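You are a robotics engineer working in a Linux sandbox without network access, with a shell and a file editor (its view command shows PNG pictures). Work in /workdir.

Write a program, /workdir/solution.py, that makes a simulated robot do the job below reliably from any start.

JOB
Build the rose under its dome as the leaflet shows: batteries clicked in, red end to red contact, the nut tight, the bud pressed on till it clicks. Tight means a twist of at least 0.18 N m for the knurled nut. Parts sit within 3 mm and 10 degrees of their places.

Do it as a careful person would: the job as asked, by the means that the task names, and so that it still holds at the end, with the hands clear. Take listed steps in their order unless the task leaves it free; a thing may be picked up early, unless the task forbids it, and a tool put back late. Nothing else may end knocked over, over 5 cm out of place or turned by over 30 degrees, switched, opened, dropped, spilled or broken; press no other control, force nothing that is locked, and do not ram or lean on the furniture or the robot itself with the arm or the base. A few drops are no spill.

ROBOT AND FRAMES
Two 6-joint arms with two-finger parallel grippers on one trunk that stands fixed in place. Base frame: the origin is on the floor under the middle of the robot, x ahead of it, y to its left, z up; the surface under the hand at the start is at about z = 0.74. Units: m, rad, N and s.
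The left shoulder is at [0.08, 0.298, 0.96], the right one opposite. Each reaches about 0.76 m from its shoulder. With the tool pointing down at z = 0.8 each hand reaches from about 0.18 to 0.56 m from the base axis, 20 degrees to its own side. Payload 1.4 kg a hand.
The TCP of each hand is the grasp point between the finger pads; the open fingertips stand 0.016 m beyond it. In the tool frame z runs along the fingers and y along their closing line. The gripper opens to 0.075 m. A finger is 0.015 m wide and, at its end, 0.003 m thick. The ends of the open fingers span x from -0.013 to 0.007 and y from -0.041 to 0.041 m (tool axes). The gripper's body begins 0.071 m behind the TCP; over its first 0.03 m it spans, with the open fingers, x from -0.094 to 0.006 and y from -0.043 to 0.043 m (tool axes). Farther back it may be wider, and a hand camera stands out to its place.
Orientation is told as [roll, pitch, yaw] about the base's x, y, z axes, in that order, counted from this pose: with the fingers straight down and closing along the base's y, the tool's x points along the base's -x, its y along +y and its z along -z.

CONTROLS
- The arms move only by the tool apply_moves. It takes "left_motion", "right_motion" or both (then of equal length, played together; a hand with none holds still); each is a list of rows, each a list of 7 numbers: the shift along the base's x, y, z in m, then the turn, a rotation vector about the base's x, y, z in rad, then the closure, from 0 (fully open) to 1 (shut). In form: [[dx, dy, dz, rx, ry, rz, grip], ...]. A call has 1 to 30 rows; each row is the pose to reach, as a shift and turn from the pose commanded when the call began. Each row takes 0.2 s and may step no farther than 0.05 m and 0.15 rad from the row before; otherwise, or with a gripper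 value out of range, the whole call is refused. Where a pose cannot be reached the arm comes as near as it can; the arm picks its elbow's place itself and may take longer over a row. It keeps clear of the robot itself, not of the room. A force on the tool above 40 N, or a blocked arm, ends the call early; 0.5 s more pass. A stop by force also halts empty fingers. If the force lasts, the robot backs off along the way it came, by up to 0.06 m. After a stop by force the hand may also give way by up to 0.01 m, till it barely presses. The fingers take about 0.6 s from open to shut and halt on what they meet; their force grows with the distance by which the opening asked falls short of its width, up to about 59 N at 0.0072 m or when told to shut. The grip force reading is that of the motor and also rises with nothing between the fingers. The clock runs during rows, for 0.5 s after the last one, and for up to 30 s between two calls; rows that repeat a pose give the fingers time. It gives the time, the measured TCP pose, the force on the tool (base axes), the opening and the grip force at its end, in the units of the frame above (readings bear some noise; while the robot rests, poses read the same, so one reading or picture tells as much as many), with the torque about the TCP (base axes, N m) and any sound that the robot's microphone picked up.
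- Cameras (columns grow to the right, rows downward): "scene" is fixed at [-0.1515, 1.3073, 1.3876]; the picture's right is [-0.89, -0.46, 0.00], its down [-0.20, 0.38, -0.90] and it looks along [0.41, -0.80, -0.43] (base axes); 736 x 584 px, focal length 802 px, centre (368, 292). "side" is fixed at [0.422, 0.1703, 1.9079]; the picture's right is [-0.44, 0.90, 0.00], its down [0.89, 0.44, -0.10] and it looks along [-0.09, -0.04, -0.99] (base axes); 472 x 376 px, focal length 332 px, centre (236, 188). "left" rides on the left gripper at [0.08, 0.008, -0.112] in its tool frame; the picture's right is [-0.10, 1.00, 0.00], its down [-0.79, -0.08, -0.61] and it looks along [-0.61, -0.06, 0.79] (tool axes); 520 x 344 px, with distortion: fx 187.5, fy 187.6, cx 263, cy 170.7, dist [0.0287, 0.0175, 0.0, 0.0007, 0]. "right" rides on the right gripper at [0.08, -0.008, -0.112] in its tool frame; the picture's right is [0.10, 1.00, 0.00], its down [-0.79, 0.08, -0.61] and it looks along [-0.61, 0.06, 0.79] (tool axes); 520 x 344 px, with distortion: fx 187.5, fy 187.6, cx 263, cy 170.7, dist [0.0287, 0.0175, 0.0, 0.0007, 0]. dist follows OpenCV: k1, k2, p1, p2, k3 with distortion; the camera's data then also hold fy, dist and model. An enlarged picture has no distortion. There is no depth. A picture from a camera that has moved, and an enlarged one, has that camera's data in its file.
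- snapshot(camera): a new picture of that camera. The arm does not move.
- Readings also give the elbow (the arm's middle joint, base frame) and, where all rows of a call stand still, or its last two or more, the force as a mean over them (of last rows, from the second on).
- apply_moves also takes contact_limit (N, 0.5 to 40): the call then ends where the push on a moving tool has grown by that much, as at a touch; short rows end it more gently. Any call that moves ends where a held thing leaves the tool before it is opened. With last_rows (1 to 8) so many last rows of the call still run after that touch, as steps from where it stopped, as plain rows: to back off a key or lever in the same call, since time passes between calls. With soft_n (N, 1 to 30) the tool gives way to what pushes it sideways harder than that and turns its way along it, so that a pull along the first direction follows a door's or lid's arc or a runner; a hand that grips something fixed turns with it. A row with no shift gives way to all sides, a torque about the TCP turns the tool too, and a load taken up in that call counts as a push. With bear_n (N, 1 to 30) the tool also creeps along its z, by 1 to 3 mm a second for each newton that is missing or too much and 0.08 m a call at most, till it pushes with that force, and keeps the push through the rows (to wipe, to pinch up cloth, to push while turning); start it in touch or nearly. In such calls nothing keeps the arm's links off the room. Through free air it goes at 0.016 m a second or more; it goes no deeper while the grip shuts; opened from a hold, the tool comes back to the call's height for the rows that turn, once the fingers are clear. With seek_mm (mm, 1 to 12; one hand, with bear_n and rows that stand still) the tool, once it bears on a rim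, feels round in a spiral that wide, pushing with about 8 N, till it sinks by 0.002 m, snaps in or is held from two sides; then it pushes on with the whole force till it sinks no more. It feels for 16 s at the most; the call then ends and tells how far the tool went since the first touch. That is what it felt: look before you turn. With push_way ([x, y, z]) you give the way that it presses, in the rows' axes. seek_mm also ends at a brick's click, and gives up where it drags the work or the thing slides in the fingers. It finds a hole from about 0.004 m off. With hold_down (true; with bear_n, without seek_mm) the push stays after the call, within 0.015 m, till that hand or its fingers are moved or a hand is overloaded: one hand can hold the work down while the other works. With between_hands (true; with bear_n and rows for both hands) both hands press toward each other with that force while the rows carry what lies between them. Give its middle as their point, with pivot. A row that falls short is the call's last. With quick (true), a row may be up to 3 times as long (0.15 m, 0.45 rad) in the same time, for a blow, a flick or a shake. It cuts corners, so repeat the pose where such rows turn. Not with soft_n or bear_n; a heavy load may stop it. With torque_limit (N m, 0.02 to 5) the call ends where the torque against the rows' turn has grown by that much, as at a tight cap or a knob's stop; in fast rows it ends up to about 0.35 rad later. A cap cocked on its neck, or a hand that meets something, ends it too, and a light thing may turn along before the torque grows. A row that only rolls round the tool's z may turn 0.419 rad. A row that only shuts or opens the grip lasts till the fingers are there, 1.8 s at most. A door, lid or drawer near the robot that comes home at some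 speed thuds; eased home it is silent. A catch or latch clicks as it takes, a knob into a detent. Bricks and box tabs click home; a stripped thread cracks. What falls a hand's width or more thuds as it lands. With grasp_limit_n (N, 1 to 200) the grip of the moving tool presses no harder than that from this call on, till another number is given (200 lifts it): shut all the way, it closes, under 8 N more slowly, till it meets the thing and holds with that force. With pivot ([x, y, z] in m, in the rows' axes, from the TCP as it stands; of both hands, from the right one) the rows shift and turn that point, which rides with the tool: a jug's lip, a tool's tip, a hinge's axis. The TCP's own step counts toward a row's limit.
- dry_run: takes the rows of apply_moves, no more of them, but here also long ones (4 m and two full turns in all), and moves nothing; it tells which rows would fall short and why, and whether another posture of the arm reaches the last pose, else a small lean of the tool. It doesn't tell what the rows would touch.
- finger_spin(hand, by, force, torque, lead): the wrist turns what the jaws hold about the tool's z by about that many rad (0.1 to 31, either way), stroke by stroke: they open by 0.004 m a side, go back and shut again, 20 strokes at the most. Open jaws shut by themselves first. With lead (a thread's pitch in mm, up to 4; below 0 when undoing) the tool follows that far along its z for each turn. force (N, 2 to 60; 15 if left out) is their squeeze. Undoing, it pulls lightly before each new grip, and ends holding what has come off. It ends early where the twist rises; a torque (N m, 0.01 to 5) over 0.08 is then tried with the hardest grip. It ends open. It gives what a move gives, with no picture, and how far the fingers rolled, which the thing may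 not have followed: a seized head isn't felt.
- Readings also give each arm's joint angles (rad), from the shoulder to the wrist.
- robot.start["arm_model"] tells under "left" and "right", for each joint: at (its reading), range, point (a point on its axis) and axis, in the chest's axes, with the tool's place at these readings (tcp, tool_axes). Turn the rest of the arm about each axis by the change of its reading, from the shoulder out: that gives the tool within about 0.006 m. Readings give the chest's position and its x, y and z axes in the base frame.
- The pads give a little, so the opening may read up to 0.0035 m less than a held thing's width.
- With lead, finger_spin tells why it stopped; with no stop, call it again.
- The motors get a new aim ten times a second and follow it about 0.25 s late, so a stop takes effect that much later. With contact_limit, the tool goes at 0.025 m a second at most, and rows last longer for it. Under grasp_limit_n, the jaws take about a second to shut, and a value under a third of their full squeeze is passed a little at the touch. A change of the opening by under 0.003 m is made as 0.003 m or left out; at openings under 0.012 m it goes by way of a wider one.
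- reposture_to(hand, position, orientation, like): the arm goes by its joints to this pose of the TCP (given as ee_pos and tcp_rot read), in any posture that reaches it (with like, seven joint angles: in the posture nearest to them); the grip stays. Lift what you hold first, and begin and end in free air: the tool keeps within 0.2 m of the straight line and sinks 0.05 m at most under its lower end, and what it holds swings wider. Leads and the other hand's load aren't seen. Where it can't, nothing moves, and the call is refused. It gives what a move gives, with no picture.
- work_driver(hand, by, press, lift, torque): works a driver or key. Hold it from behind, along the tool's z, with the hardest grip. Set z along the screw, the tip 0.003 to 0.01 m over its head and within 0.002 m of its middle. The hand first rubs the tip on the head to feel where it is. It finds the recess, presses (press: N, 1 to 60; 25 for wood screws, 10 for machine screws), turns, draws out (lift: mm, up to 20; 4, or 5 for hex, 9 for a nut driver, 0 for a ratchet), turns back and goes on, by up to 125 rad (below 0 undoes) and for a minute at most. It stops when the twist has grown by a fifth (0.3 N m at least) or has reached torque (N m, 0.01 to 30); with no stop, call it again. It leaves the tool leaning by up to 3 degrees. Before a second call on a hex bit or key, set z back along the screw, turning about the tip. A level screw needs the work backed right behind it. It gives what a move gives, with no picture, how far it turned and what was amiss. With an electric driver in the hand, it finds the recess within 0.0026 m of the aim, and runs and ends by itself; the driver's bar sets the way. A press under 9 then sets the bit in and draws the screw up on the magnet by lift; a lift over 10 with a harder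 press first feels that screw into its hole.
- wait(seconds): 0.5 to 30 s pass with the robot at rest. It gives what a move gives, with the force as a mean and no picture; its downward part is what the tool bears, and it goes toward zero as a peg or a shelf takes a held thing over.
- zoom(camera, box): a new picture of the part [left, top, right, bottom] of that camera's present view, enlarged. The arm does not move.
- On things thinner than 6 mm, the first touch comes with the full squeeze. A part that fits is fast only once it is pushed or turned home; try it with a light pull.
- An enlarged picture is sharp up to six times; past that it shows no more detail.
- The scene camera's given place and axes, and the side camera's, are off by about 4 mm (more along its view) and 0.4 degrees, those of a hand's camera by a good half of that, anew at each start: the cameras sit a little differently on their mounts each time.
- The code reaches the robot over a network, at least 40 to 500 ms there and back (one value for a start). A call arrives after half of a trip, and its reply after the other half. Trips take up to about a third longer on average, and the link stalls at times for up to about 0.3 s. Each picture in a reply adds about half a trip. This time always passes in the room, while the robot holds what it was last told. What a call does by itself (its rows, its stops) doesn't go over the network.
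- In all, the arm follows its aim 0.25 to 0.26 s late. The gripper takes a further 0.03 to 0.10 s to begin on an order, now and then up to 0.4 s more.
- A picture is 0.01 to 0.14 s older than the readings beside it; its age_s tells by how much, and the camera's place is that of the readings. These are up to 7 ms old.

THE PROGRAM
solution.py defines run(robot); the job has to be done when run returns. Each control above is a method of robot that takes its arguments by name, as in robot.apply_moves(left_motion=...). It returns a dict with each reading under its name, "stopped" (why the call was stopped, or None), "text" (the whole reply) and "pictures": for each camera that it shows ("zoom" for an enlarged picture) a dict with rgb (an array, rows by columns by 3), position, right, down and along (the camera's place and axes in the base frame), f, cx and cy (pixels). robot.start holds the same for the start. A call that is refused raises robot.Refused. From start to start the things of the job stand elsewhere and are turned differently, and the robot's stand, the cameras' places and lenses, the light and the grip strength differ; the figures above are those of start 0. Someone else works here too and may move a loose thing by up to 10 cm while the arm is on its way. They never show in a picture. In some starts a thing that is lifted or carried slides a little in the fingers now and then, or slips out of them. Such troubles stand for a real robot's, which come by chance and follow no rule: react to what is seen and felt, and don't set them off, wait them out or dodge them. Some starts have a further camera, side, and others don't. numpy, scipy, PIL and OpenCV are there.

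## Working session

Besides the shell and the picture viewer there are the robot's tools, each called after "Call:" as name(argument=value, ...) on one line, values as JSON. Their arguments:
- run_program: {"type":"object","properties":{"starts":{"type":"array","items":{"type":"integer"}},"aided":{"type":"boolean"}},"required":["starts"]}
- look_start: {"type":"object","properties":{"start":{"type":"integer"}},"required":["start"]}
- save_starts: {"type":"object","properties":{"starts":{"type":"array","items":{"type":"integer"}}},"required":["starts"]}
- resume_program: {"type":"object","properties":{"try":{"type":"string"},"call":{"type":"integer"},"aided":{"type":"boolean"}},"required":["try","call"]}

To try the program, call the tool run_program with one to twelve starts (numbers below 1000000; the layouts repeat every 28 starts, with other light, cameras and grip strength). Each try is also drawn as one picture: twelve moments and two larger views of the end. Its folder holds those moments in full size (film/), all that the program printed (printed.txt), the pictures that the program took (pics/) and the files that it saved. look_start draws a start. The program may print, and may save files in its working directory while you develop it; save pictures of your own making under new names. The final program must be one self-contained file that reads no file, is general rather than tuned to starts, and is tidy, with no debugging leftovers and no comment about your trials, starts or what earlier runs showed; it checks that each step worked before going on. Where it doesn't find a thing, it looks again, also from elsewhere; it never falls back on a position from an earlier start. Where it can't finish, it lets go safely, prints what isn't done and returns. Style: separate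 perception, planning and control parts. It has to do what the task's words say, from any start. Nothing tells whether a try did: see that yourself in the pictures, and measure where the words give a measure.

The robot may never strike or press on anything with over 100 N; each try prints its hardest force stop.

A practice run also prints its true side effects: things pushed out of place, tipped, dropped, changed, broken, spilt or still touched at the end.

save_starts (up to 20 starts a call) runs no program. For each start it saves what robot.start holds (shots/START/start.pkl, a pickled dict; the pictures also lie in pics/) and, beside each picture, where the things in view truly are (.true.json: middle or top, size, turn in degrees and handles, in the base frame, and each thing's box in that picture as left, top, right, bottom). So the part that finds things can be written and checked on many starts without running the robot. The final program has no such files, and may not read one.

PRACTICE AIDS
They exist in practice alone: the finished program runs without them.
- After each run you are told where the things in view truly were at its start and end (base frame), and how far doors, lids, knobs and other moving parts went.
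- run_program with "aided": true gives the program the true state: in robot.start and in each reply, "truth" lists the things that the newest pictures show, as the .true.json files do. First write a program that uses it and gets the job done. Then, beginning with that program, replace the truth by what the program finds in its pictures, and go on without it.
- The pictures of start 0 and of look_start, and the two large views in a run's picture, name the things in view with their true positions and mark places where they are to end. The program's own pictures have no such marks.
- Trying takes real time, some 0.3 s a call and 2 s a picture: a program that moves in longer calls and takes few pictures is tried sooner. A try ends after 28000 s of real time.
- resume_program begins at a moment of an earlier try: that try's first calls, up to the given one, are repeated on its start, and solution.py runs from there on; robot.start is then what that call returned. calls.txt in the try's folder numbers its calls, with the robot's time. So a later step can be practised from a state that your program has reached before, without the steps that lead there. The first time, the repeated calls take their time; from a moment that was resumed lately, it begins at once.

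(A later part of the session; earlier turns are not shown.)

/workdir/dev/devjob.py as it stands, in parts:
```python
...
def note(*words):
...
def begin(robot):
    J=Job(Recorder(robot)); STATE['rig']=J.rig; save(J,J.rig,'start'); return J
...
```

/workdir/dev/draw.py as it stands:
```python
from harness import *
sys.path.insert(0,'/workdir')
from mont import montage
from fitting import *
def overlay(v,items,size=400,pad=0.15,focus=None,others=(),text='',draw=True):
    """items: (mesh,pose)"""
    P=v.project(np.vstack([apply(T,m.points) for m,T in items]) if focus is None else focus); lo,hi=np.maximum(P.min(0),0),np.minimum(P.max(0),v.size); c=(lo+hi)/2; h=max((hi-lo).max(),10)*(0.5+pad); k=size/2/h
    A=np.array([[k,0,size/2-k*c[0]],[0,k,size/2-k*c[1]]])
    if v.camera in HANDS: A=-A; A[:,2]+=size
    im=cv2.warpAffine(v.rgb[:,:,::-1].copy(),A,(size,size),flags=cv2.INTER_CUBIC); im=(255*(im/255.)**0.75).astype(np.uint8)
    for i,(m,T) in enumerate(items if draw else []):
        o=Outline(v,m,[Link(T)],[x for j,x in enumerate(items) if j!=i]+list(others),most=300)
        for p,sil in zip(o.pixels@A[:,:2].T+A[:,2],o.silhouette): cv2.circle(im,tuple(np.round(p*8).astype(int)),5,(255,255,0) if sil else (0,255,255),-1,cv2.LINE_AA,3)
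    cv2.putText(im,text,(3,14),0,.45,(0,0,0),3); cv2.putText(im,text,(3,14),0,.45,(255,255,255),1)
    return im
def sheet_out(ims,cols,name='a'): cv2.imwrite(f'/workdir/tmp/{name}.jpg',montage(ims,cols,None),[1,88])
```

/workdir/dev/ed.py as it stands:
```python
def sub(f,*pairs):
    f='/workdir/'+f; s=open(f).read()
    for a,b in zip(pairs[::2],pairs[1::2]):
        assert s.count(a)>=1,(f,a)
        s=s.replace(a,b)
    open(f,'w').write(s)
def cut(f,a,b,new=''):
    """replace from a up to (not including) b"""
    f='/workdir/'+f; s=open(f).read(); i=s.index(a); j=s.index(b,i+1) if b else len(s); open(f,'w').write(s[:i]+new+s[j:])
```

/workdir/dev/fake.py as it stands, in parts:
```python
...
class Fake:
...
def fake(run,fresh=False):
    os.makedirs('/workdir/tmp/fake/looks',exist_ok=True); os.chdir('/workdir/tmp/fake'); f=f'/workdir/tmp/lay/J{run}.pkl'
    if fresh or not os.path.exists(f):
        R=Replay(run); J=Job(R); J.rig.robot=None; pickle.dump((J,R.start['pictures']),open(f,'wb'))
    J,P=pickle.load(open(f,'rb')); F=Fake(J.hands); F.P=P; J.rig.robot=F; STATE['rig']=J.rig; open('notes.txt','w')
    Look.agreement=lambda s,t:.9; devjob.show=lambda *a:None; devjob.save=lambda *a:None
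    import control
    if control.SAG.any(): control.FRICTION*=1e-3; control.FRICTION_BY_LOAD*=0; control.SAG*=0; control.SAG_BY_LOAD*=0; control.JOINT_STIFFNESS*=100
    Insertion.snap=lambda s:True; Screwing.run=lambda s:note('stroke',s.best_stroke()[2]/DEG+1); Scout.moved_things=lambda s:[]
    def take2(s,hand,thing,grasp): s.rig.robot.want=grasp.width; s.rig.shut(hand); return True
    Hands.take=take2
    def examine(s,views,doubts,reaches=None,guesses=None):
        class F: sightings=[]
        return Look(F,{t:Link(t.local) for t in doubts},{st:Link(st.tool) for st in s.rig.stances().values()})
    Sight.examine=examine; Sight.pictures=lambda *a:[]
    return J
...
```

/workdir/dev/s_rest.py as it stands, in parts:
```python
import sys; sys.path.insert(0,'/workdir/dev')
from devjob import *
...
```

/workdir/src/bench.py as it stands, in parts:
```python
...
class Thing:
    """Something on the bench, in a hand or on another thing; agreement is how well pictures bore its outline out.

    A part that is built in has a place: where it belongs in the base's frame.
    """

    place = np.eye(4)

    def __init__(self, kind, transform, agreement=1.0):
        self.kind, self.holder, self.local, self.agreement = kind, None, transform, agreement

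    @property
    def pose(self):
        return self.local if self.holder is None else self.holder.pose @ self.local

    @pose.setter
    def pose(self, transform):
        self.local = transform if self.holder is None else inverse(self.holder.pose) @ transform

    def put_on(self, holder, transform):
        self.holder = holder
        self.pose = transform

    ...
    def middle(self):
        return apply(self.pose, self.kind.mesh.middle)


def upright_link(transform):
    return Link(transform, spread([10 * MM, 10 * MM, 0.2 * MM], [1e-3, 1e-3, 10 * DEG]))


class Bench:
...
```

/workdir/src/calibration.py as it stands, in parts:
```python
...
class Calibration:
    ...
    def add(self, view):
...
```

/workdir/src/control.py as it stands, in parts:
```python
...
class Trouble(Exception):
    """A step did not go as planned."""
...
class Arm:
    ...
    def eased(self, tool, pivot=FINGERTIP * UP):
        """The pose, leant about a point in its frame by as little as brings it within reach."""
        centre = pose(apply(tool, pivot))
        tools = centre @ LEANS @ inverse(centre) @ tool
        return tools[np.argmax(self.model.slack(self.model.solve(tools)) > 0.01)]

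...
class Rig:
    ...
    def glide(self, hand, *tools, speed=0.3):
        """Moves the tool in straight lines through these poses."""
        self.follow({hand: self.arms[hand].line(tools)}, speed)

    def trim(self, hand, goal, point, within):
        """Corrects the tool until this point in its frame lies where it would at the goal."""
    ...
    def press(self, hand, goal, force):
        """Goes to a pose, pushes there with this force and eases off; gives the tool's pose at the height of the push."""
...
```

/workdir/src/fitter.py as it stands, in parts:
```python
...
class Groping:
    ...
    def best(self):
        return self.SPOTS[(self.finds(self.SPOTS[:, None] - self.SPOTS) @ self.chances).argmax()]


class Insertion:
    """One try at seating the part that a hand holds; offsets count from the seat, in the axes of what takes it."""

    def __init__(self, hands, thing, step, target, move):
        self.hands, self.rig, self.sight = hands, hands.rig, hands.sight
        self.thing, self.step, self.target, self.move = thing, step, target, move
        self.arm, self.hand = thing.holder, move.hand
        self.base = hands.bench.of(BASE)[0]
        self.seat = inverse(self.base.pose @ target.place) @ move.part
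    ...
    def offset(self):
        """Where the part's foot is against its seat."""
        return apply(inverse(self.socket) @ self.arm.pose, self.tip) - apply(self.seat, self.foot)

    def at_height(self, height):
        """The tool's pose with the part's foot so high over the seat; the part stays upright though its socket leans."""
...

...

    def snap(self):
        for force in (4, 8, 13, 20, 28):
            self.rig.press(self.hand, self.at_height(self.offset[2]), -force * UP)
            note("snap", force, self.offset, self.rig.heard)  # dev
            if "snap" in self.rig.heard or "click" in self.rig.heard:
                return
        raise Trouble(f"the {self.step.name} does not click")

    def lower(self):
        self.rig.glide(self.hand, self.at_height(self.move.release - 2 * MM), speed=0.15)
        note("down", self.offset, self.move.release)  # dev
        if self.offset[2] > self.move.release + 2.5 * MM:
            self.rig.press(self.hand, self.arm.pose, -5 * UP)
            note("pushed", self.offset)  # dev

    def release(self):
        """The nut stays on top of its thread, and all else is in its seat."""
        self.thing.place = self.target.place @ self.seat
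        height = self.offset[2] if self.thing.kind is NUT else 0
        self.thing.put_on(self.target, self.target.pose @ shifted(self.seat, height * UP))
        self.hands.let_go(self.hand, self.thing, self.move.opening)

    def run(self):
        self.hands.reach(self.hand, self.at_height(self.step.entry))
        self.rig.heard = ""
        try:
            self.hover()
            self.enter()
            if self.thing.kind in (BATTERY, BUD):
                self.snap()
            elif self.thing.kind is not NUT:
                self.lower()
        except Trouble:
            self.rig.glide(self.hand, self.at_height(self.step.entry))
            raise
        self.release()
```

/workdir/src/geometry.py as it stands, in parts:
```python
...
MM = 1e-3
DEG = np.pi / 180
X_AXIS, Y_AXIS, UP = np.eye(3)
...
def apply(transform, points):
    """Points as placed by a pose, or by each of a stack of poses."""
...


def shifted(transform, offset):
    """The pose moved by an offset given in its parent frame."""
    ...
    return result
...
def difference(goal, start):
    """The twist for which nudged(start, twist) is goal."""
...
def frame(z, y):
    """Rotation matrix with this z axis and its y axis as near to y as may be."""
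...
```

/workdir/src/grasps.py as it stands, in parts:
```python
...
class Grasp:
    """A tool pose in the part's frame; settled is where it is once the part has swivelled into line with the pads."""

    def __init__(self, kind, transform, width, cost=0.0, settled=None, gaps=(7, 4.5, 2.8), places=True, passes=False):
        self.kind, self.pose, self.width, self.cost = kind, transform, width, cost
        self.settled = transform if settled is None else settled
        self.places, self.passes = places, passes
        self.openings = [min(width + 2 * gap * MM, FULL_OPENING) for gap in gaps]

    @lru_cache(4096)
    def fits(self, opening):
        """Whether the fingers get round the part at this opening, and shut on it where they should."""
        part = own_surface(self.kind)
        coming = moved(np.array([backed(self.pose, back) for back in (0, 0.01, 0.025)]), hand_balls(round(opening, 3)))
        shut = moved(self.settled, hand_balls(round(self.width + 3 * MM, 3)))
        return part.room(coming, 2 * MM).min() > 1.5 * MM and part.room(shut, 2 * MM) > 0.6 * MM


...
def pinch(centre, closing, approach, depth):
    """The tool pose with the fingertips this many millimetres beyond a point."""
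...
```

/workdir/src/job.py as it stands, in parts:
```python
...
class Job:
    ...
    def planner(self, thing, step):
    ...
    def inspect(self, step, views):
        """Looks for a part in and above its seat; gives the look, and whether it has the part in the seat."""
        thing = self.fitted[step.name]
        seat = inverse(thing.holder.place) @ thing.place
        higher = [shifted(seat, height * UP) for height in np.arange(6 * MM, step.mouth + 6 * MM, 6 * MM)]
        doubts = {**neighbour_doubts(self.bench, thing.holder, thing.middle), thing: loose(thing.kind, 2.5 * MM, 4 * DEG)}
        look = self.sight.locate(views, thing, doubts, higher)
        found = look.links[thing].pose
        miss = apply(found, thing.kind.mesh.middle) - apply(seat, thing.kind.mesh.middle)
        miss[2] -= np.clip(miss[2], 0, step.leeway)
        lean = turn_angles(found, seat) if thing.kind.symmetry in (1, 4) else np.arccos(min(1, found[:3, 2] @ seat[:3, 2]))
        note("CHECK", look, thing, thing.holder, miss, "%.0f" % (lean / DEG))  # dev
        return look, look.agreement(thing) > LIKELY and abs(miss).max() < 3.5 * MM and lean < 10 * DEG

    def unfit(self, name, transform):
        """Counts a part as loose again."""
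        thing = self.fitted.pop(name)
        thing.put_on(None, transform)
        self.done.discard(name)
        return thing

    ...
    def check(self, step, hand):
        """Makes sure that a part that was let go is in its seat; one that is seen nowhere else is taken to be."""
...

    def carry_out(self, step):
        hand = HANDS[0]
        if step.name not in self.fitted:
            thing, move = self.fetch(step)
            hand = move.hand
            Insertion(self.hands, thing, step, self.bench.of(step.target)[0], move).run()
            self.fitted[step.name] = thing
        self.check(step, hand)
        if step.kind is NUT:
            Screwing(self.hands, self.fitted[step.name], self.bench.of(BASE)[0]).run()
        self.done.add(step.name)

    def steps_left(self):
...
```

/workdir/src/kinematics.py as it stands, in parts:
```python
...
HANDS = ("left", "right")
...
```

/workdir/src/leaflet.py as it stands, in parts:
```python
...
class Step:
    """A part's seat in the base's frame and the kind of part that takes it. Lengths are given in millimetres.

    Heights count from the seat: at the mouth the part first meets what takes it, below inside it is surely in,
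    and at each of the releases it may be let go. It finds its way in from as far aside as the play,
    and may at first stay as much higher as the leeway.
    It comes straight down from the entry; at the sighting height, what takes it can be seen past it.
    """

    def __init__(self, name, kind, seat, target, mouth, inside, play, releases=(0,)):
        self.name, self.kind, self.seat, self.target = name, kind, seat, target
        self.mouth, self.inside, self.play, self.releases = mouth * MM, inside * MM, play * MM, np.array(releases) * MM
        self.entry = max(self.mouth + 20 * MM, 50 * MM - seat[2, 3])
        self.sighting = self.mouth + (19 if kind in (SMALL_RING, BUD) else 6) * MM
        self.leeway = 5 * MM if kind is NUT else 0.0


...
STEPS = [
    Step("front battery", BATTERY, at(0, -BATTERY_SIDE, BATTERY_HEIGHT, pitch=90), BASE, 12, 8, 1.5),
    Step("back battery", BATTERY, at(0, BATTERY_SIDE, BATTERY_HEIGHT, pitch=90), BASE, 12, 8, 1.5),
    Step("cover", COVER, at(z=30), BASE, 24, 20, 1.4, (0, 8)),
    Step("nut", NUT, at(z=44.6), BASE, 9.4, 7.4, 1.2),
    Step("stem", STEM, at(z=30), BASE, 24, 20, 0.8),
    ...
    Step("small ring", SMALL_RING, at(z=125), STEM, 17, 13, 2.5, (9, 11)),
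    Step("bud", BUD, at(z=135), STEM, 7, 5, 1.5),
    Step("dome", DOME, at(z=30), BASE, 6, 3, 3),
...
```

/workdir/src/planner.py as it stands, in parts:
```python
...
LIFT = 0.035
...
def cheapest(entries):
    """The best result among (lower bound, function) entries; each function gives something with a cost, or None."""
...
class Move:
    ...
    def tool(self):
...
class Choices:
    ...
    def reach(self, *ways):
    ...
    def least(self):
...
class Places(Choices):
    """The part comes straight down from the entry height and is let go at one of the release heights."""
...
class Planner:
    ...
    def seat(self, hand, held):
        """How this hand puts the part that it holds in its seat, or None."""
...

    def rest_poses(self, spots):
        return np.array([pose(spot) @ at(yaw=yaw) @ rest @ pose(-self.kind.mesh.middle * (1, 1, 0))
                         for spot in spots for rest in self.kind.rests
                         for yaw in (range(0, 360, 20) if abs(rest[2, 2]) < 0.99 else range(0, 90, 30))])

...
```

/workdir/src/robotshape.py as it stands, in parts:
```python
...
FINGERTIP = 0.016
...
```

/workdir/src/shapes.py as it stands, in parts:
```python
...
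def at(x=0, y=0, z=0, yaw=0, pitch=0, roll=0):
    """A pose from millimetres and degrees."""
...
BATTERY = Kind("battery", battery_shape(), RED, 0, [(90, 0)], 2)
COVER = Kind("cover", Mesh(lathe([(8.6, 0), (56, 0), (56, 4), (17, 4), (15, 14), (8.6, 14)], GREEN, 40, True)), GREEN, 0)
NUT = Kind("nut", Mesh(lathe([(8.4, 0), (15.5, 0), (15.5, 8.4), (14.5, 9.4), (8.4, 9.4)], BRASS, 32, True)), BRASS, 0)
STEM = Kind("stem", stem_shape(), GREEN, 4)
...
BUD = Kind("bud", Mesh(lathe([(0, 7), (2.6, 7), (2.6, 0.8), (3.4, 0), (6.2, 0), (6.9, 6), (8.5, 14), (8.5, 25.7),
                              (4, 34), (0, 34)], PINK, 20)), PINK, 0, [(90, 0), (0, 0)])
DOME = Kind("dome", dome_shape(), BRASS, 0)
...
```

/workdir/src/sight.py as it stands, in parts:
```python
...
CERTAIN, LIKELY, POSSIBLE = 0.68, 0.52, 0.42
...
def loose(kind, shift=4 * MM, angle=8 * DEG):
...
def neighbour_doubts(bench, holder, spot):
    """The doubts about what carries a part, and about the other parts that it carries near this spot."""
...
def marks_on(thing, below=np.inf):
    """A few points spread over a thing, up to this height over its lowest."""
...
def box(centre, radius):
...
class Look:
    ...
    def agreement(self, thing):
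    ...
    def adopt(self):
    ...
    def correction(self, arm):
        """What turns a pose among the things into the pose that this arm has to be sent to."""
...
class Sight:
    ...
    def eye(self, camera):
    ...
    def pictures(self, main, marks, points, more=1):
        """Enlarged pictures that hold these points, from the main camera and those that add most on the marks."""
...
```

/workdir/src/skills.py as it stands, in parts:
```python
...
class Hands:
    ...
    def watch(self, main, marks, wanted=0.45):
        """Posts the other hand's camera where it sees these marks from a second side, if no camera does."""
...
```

```bash
cd /workdir; cat > /tmp/e.py <<'EOF'
import sys; sys.path.insert(0,'/workdir/dev')
from ed import *
sub('src/leaflet.py','''    It comes straight down from the entry; at the sighting height, what takes it can be seen past it.
''','''    It comes straight down from the entry; at the sighting height, what takes it can be seen past it.
    A part that clicks is pushed home in the grip if it can be, and else let go and pressed.
''','''        self.leeway = 5 * MM if kind is NUT else 0.0
''','''        self.leeway = {NUT: 5, BATTERY: 6, BUD: 6}.get(kind, 0) * MM
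        self.clicks = kind in (BATTERY, BUD)
''','''STEM, 7, 5, 1.5),''','''STEM, 7, 5, 1.5, (0, 4)),''')
sub('src/grasps.py','''@lru_cache
def grasps_of''','''def pokes(kind):
    """The lower edge of the shut fingertips set on the origin."""
    return [Grasp(kind, at(pitch=tilt) @ pinch((0, 0, 0), Y_AXIS, -UP, 0) @ at(np.clip(tilt / 5, -4.5, 4.5)), 0.0)
            for tilt in range(-70, 71, 10)]


@lru_cache
def grasps_of''')
sub('src/planner.py','''    def rest_poses(self''','''    def poke(self):
        """How a hand presses the part home with its shut fingertips, or None."""
        spots, grasps = pose(self.thing.top) @ COVER.turns, pokes(self.kind)
        ways = [Places(self.models[hand], self.obstacles[hand], spots, grasps, 0.06, LIFT, np.array([-3 * MM])) for hand in HANDS]
        return cheapest((way.least[index], lambda way=way, index=index: way.best(index)) for way in ways for index in range(len(grasps)))

    def rest_poses(self''')
sub('src/bench.py','''        return apply(self.pose, self.kind.mesh.middle)
''','''        return apply(self.pose, self.kind.mesh.middle)

    @property
    def top(self):
        points = self.points
        return points[points[:, 2] > points[:, 2].max() - 2 * MM].mean(0) * (1, 1, 0) + points[:, 2].max() * UP
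''')
cut('src/fitter.py','    def snap(self):','    def lower(self)')
sub('src/fitter.py','''            if self.thing.kind in (BATTERY, BUD):
                self.snap()
''','''            if self.step.clicks and not self.move.release:
                self.thing.clicked = snap(self.rig, self.hand, lambda: self.at_height(self.offset[2]))
''','''        self.rig.heard = ""
''','','''        height = self.offset[2] if self.thing.kind is NUT else 0
''','''        height = 0 if self.thing.clicked else np.clip(self.offset[2], 0, self.step.leeway)
''','''"""The nut stays on top of its thread, and all else is in its seat."""
''','''"""Lets the part go; it stays as high as it is if its step has leeway for that."""
''','''class Insertion:''','''def snap(rig, hand, goal):
    """Presses down ever harder at the goal until a click is heard; tells whether one was."""
    rig.heard = ""
    for force in (4, 8, 13, 20, 28):
        pressed = rig.press(hand, goal(), -force * UP)
        note("snap", force, pressed[:3, 3], rig.heard)  # dev
        if "snap" in rig.heard or "click" in rig.heard:
            return True
    return False


def press_home(hands, thing, move):
    """Presses a part that lies on its seat home with the shut fingertips."""
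    rig, sight, hand, arm, planned = hands.rig, hands.sight, move.hand, hands.arms[move.hand], thing.top
    hands.reach(hand, arm.eased(shifted(move.tool, 0.025 * UP)), 0.0)
    hands.watch(hand, marks_on(thing))
    views = sight.pictures(hand, marks_on(thing), box(thing.top, thing.kind.mesh.radius + 0.015), 2)
    look = sight.examine(views, {**neighbour_doubts(hands.bench, thing.holder, thing.middle), thing: loose(thing.kind, MM, 2 * DEG)})
    note("before press", look, thing)  # dev
    if look.agreement(thing) < POSSIBLE:
        raise Trouble(f"the {thing.kind.name} is not seen on its seat")
    goal = look.adopt().correction(arm) @ shifted(move.tool, thing.top - planned)
    rig.glide(hand, shifted(goal, 4 * MM * UP))
    rig.trim(hand, shifted(goal, 4 * MM * UP), FINGERTIP * UP, 1.2 * MM)
    rig.glide(hand, shifted(goal, -MM * UP))
    note("on top", difference(arm.pose, goal))  # dev
    thing.clicked = snap(rig, hand, lambda: shifted(goal, min(0, arm.pose[2, 3] - goal[2, 3]) * UP))
    rig.glide(hand, arm.eased(shifted(goal, 0.03 * UP)))


class Insertion:''')
sub('src/bench.py','''    place = np.eye(4)
''','''    place, clicked = np.eye(4), False
''','''where it belongs in the base's frame.''','''where it belongs in the base's frame, and may have been heard to click.''')
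sub('src/job.py','''        self.done.add(step.name)
''','''        if step.clicks and not self.fitted[step.name].clicked:
            self.click_in(step)
        self.done.add(step.name)
''','''    def carry_out(self''','''    def click_in(self, step):
        thing = self.fitted[step.name]
        move = self.planner(thing, step).poke()
        if not move:
            raise Trouble("no hand can press it home")
        note("poke", move.hand, "%.1f" % move.cost, np.arccos(-move.tool[2, 2]) / DEG + 1)  # dev
        press_home(self.hands, thing, move)
        self.check(step, move.hand)
        if not thing.clicked:
            raise Trouble("it does not click")

    def carry_out(self''','''        miss[2] -= np.clip(miss[2], 0, step.leeway)
        lean''','''        note("raw", miss)  # dev
        miss[2] -= np.clip(miss[2], 0, 0 if thing.clicked else step.leeway)
        lean''','''        thing.put_on(None, transform)
''','''        thing.put_on(None, transform)
        thing.clicked = False
''')
sub('dev/fake.py','Insertion.snap=lambda s:True;','import fitter; fitter.snap=lambda *a:True;')
EOF
python3 /tmp/e.py; cat > solution.py <<'EOF'
import sys; sys.path.insert(0,'/workdir/dev')
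from devjob import *
def run(robot):
    J=begin(robot)
    J.done|={s.name for s in STEPS if s.kind not in (STEM,BUD,DOME)}
    STEPS[15].releases=np.array([.004])
    J.run()
EOF
export OMP_NUM_THREADS=1; cd dev; cat > t.py <<'EOF'
from fake import *
J=fake('012_start8')
J.done|={s.name for s in STEPS if s.kind not in (STEM,BUD,DOME)}
STEPS[15].releases=np.array([.004])
J.run()
g=pokes(BUD)
for x in g[::3]: print(apply(x.pose,[[.0062,0,.016],[-.0044,0,.016]])*1e3)
EOF
timeout 300 python3 t.py; cut -c1-150 ../tmp/fake/notes.txt | grep -v "aim\|hover"
```

```text
The rose stands under its dome.
[[-0.2736  0.     -0.7518]
 [ 3.3518  0.      9.209 ]]
[[-0.6128  0.     -0.5142]
 [ 7.5072  0.      6.2993]]
[[-3.2499  0.     -0.573 ]
 [ 7.1891  0.      1.2676]]
[[-8.7391  0.      3.1808]
 [ 1.2216  0.     -0.4446]]
[[-6.2993  0.      7.5072]
 [ 0.5142  0.     -0.6128]]
[0] PLAN stem right 0.3 13.0
[1] before pick stem 0.90 d[0.0 0.0 0.0 0deg]
[2] at grasp [-0. -0. -0.] elbow 0.85
[4] hold stem 0.90 d[0.0 0.0 0.0 0deg]
[4] seat 0.0 13.0 0.0
[8] lowered [0. 0. 0.] [ 0. -0. 27.] [ 0. -0. 16.] 24.0
[9] down [ 0. -0.1 -2. ] 0.0
[11] raw [-0. -0. 0.]
[11] CHECK stem 0.90 d[0.0 0.0 0.0 0deg] base 0.90 d[0.0 0.0 0.0 0deg] [-0. -0. 0.] 0
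[11] ===== stem t=20
[11] PLAN bud right 2.8 20.6
[12] before pick bud 0.90 d[0.0 0.0 0.0 0deg]
[13] at grasp [-0.1 -0.2 -0. ] elbow 1.46
[15] hold bud 0.90 d[0.0 0.0 0.0 0deg]
[15] seat 0.5 73.0 4.0
[19] lowered [0. 0. 0.] [-0. -0. 10.] [-0. -0. 1.] 7.0
[20] down [-0. -0. 2.] 4.0
[22] raw [-0. 0. 2.]
[22] CHECK bud 0.90 d[0.0 0.0 0.0 0deg] stem 0.90 d[0.0 0.0 0.0 0deg] [-0. 0. 0.] 0
[22] poke right 0.0 21.0
[23] before press bud 0.90 d[0.0 0.0 0.0 0deg]
[25] on top [-0.0 -0.0 -1.0 0deg]
[26] raw [-0. 0. 2.]
[26] CHECK bud 0.90 d[0.0 0.0 0.0 0deg] stem 0.90 d[0.0 0.0 0.0 0deg] [-0. 0. 2.] 0
[26] ===== bud t=55
[26] PLAN dome right 0.3 31.0
[27] before pick dome 0.90 d[0.0 0.0 0.0 0deg]
[28] at grasp [-0. 0. -0.] elbow 0.97
[30] hold dome 0.90 d[0.0 0.0 0.0 0deg]
[30] seat 0.2 31.0 0.0
[34] lowered [0. 0. 0.] [ 0. -0. 9.] [ 0. -0. -1.] 6.0
[35] down [ 0. -0.1 -2. ] 0.0
[37] raw [-0. -0. 0.]
[37] CHECK dome 0.90 d[0.0 0.0 0.0 0deg] base 0.90 d[0.0 0.0 0.0 0deg] [-0. -0. 0.] 0
[37] ===== dome t=78
```

Call:
run_program(starts=[9,10])

```text
start 9: the program ran to its end; ended at 216 s after 241 calls; force stops 0; side effects: none; picture: runs/026_start9/film.png
truly, at the start (base frame, m): dome base middle [0.546, -0.33, 0.767], turned 156.0 degrees; battery cover middle [0.386, -0.632, 0.747], turned -140.0 degrees; rose stem middle [0.488, -0.165, 0.799], turned -90.0 degrees; rose leaf middle [0.281, -0.112, 0.745], turned 177.0 degrees; rose leaf middle [0.312, -0.321, 0.745], turned -18.0 degrees; rose leaf middle [0.397, -0.24, 0.745], turned -128.0 degrees; rose calyx middle [0.393, -0.023, 0.761], turned 10.0 degrees; outer petal middle [0.367, 0.151, 0.744], turned 3.0 degrees; outer petal middle [0.692, -0.053, 0.744], turned 113.0 degrees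; outer petal middle [0.263, -0.228, 0.744], turned -13.0 degrees; outer petal middle [0.615, 0.047, 0.744], turned 142.0 degrees; large petal ring middle [0.309, 0.147, 0.76], turned 11.0 degrees; small petal ring middle [0.654, 0.047, 0.757], turned -29.0 degrees; clear dome middle [0.571, -0.543, 0.831], turned -8.0 degrees; battery middle [0.434, -0.474, 0.747], turned -17.0 degrees; battery middle [0.283, -0.414, 0.747], turned -137.0 degrees
truly, at the end (base frame, m): dome base middle [0.546, -0.33, 0.767], turned 156.0 degrees; battery cover middle [0.386, -0.632, 0.747], turned -140.0 degrees; rose stem middle [0.546, -0.33, 0.826], turned -114.0 degrees; rose leaf middle [0.281, -0.112, 0.745], turned 177.0 degrees; rose leaf middle [0.312, -0.321, 0.745], turned -18.0 degrees; rose leaf middle [0.397, -0.24, 0.745], turned -128.0 degrees; rose calyx middle [0.393, -0.023, 0.761], turned 10.0 degrees; outer petal middle [0.367, 0.151, 0.744], turned 3.0 degrees; outer petal middle [0.692, -0.053, 0.744], turned 113.0 degrees; outer petal middle [0.263, -0.228, 0.744], turned -13.0 degrees; outer petal middle [0.615, 0.047, 0.744], turned 142.0 degrees; large petal ring middle [0.309, 0.147, 0.76], turned 11.0 degrees; small petal ring middle [0.654, 0.047, 0.757], turned -29.0 degrees; clear dome middle [0.543, -0.33, 0.861], turned 6.0 degrees; battery middle [0.434, -0.474, 0.747], turned -17.0 degrees; battery middle [0.283, -0.414, 0.747], turned -137.0 degrees
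bud: it does not click
The rose stands under its dome.

start 10: the program crashed; ended at 408 s after 273 calls; force stops 0; side effects: rs dome is still touched; picture: runs/026_start10/film.png
truly, at the start (base frame, m): dome base middle [0.448, -0.207, 0.767], turned -94.0 degrees; battery cover middle [0.423, -0.562, 0.747], turned 168.0 degrees; rose stem middle [0.509, -0.072, 0.799], turned -90.0 degrees; rose leaf middle [0.387, 0.243, 0.745], turned -80.0 degrees; rose leaf middle [0.439, 0.187, 0.745], turned -73.0 degrees; rose leaf middle [0.326, 0.07, 0.752], turned -179.0 degrees; rose calyx middle [0.431, -0.075, 0.761], turned 163.0 degrees; outer petal middle [0.586, -0.209, 0.744], turned 22.0 degrees; outer petal middle [0.716, 0.114, 0.744], turned 174.0 degrees; outer petal middle [0.505, 0.197, 0.744], turned 41.0 degrees; outer petal middle [0.59, -0.09, 0.76], turned -172.0 degrees; large petal ring middle [0.632, 0.223, 0.76], turned -6.0 degrees; small petal ring middle [0.323, -0.233, 0.757], turned 179.0 degrees; clear dome middle [0.618, -0.524, 0.831], turned 17.0 degrees; battery middle [0.488, -0.342, 0.747], turned 147.0 degrees; battery middle [0.274, -0.225, 0.747], turned -90.0 degrees
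truly, at the end (base frame, m): dome base middle [0.448, -0.207, 0.767], turned -94.0 degrees; battery cover middle [0.423, -0.562, 0.747], turned 168.0 degrees; rose stem middle [0.448, -0.207, 0.826], turned -94.0 degrees; rose leaf middle [0.387, 0.243, 0.745], turned -80.0 degrees; rose leaf middle [0.439, 0.187, 0.745], turned -73.0 degrees; rose leaf middle [0.326, 0.07, 0.752], turned -179.0 degrees; rose calyx middle [0.431, -0.075, 0.761], turned 163.0 degrees; outer petal middle [0.586, -0.209, 0.744], turned 22.0 degrees; outer petal middle [0.716, 0.114, 0.744], turned 174.0 degrees; outer petal middle [0.505, 0.197, 0.744], turned 41.0 degrees; outer petal middle [0.589, -0.09, 0.76], turned -172.0 degrees; large petal ring middle [0.632, 0.223, 0.76], turned -6.0 degrees; small petal ring middle [0.323, -0.233, 0.757], turned 179.0 degrees; clear dome middle [0.439, -0.208, 1.009], turned 9.0 degrees; battery middle [0.488, -0.342, 0.747], turned 147.0 degrees; battery middle [0.274, -0.225, 0.747], turned -90.0 degrees
bud: it does not click
dome: the dome is not seen in the fingers
dome: the dome is not seen in the fingers
dome: the dome is not seen in the fingers
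Traceback (most recent call last):
  File "solution.py", line 7, in run
    J.run()
    ~~~~~^^
  File "/workdir/src/job.py", line 217, in run
    self.stand_down(step)
    ~~~~~~~~~~~~~~~^^^^^^
  File "/workdir/src/job.py", line 196, in stand_down
    action()
    ~~~~~~^^
  File "/workdir/src/job.py", line 194, in <lambda>
    for action in (lambda: self.put_away(step), *[lambda hand=hand: self.hands.park(hand) for hand in HANDS]):
                           ~~~~~~~~~~~~~^^^^^^
  File "/workdir/src/job.py", line 150, in put_away
    move = self.planner(thing, step).put_away(thing.holder.hand, self.hands.held(thing), thing.pose)
  File "/workdir/src/planner.py", line 299, in put_away
    downs = self.downs(hand, held, parts)
  File "/workdir/src/planner.py", line 288, in downs
    laid = (parts[:, None] @ self.kind.turns).reshape(-1, 4, 4)
            ~~~~~~~~~~~~~~~^~~~~~~~~~~~~~~~~
ValueError: matmul: Input operand 1 has a mismatch in its core dimension 0, with gufunc signature (n?,k),(k,m?)->(n?,m?) (size 4 is different from 1)
```

```bash
cd /workdir; for s in 9 10; do sed -n '/===== stem/,$p' runs/026_start$s/notes.txt | cut -c1-170 | head -52; echo; done; cat dev/looks.py
```

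```text
[136] ===== stem t=104
[137] PLAN bud right 2.2 20.9
[140] before pick bud 0.84 d[0.4 1.4 -0.2 1deg] ri/sc
[141] at grasp [0.1 2. 0.9] elbow 2.35
[142] shut 14.8 57.0
[145] hold bud 0.80 d[0.2 -0.3 -0.5 1deg] ri/sc
[145] seat 0.5 73.2 4.0
[150] aim bud 0.80 d[-0.0 -0.1 -0.3 0deg] stem 0.91 d[0.1 -0.0 -0.2 1deg] ri/si/sc
[150] hover [ 2. -0.9 27.5]
[153] lowered [0. 0. 0.] [-0.9 -0.1 8.9] [ 0.3 -0.1 3.5] 7.0
[154] down [0.9 0.2 3.1] 4.0
[159] raw [0.3 0.3 3.2]
[159] CHECK bud 0.87 d[0.3 0.3 0.1 0deg] stem 0.90 d[-0.1 -0.1 -0.1 1deg] [0.3 0.3 0. ] 0 ri/si/sc
[159] poke right 0.0 21.0
[163] before press bud 0.90 d[-0.2 0.0 0.3 0deg] ri/sc/si
[166] on top [2.4 0.4 0.9 0deg]
[168] snap 4 [ 541.9 -329.1 928.5]
[170] snap 8 [ 540.4 -331.6 928.5]
[172] snap 13 [ 537. -329.2 925.4]
[174] snap 20 [ 532.1 -326.2 923.1]
[176] snap 28 [ 524.5 -327.2 918.3]
[180] raw [1. 0.2 1. ]
[180] CHECK bud 0.91 d[0.8 -0.1 -2.6 3deg] stem 0.91 d[0.0 -0.2 -0.0 1deg] [1. 0.2 0. ] 3 ri/sc/si
[180] TROUBLE it does not click
[183] raw [0.9 0.2 0.6]
[183] CHECK bud 0.90 d[-0.1 -0.0 -0.4 0deg] stem 0.91 d[-0.0 -0.3 -0.0 0deg] [0.9 0.2 0. ] 3 sc/ri
[183] poke right 0.0 21.0
[187] before press bud 0.91 d[0.0 0.1 0.4 0deg] ri/sc/si
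[189] on top [3.1 0.3 1.0 1deg]
[191] snap 4 [ 544.8 -331.3 926.4]
[193] snap 8 [ 545.7 -330.7 926.4]
[195] snap 13 [ 545.9 -331.9 925.1] snap
[199] raw [-0.1 0. 2.2]
[199] CHECK bud 0.91 d[-1.0 -0.2 1.2 3deg] stem 0.90 d[0.0 -0.0 0.0 0deg] [-0.1 0. 2.2] 0 ri/sc/si
[199] ===== bud t=167
[200] PLAN dome right 0.3 41.0
[203] before pick dome 0.79 d[-1.3 -1.6 -0.4 0deg] ri/sc
[204] at grasp [-0.8 -0.8 0.3] elbow 1.13
[205] shut 22.9 56.9
[208] hold dome 0.77 d[-1.0 -0.3 -0.1 0deg] ri/sc
[208] seat 0.2 40.9 0.0
[212] aim dome 0.75 d[-0.3 0.2 0.2 1deg] base 0.65 d[-0.3 -0.9 0.0 0deg] sc/si
[212] hover [10.3 2.8 7.1]
[215] aim dome 0.77 d[-0.3 0.1 -0.2 0deg] base 0.66 d[0.1 -0.1 -0.0 0deg] sc/si
[215] hover [11.9 7.2 5.6]
[218] aim dome 0.75 d[0.1 -0.0 0.1 0deg] base 0.66 d[0.1 0.5 -0.0 0deg] sc/si
[218] hover [11.2 6.4 6. ]
[224] lowered [0. 0. 0.] [3.1 0.6 5. ] [5. 2.7 5.5] 6.0
[226] pushed [5.9 2.7 5.3] snap
[229] aim dome 0.75 d[0.2 0.2 -0.3 0deg] base 0.64 d[-0.3 -0.1 0.0 0deg] sc/si
[234] lowered [-0.7 0. 0. ] [ 1.5 -0. 4.4] [1.8 0.6 1.3] 6.0
[235] down [ 2.1 -0.2 1.1] 0.0

[123] ===== stem t=152
[124] PLAN bud left 2.4 5.6
[127] before pick bud 0.85 d[0.1 -1.8 0.6 1deg] le/sc
[128] at grasp [-0.5 -0.7 1.1] elbow 2.10
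[129] shut 15.2 51.1
[132] hold bud 0.76 d[-0.5 -0.1 -1.5 1deg] le/sc
[132] seat 0.9 97.7 4.0
[138] aim bud 0.73 d[0.1 0.0 -0.5 0deg] stem 0.92 d[0.2 -0.0 -0.1 0deg] le/sc/si
[138] hover [ 0.1 -1.1 25.9]
[142] lowered [0. 0. 0.] [ 0.5 0. 10.9] [-0.3 -1.1 3.1] 7.0
[143] down [-0.3 -1.4 3.4] 4.0
[148] raw [ 0.3 -0.1 3.3]
[148] CHECK bud 0.82 d[0.3 -0.1 -0.1 0deg] stem 0.91 d[0.1 0.1 0.1 0deg] [ 0.3 -0.1 0. ] 0 le/ri/sc
[148] poke right 0.0 11.0
[152] before press bud 0.89 d[0.1 -0.1 -0.4 0deg] ri/sc
[154] on top [1.4 0.5 1.0 0deg]
[156] snap 4 [ 448.6 -203.8 929. ]
[158] snap 8 [ 447.7 -203.5 928.5]
[160] snap 13 [ 446.8 -204. 926.4]
[162] snap 20 [ 445.9 -203.3 925.7]
[164] snap 28 [ 445.6 -203.3 923.5]
[167] raw [1.1 0.1 0.9]
[167] CHECK bud 0.88 d[0.7 0.2 -2.0 3deg] stem 0.91 d[-0.0 -0.2 -0.1 0deg] [1.1 0.1 0. ] 3 ri/sc
[167] TROUBLE it does not click
[170] raw [1.1 0. 0.9]
[170] CHECK bud 0.88 d[-0.0 -0.0 0.0 0deg] stem 0.91 d[0.0 -0.2 0.0 0deg] [1.1 0. 0. ] 3 sc/ri
[170] poke right 0.0 11.0
[173] before press bud 0.88 d[-0.0 -0.0 -0.1 0deg] ri/sc
[175] on top [-0.2 0.2 0.9 0deg]
[177] snap 4 [ 451.7 -204.8 927.1]
[179] snap 8 [ 451.4 -203.9 926.7]
[181] snap 13 [ 450.3 -206.4 926.4] snap
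[184] raw [-0.1 0. 1.9]
[184] CHECK bud 0.86 d[-1.2 0.0 1.1 3deg] stem 0.91 d[-0.1 -0.0 0.0 1deg] [-0.1 0. 1.9] 0 ri/sc
[184] ===== bud t=250
[185] PLAN dome right 0.3 41.0
[188] before pick dome 0.79 d[-1.1 -0.7 0.3 0deg] ri/sc
[189] at grasp [-0.1 -1. 0.7] elbow 0.95
[190] shut 22.6 50.5
[193] hold dome 0.76 d[0.6 0.3 -0.3 0deg] ri/sc
[193] seat 0.2 40.6 0.0
[197] aim dome 0.81 d[2.1 0.4 -0.8 0deg] base 0.68 d[-1.0 0.6 0.0 1deg] sc/si
[197] hover [ 5.8 -13.3 5.5]
[200] aim dome 0.79 d[0.3 -1.0 -1.9 1deg] base 0.68 d[-0.5 0.0 -0.0 0deg] sc/si
[200] hover [ 6.8 -11.8 8.8]
[203] aim dome 0.78 d[0.5 0.2 -1.3 1deg] base 0.69 d[-0.3 -0.0 -0.0 0deg] sc/si
[203] hover [ 8.6 -12.6 8.9]
[209] lowered [0. 0. 0.] [ 1.2 -2.2 7.9] [-1.1 6.1 7.9] 6.0
[211] pushed [-1.3 5.4 7.8] snap
[214] aim dome 0.52 d[4.4 -2.1 -5.4 1deg] base 0.64 d[0.4 -0.1 -0.0 0deg] sc/si
[219] lowered [-0.3 0.7 0. ] [ 0.1 -3.8 7.9] [-2.1 0.9 7.8] 6.0
[221] pushed [-2.1 0.9 7.1] snap

"""looks.py RUN first last [cols]"""
from draw import *
r=path_of(sys.argv[1]); a,b=int(sys.argv[2]),int(sys.argv[3]); F=[f for f in sorted(glob.glob(r+'/looks/*.jpg')) if a<=int(os.path.basename(f)[:4])<=b]
print(len(F)); cv2.imwrite('/workdir/tmp/a.jpg',montage(F[:24],int(sys.argv[4]) if len(sys.argv)>4 else 4,None),[1,85])
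```

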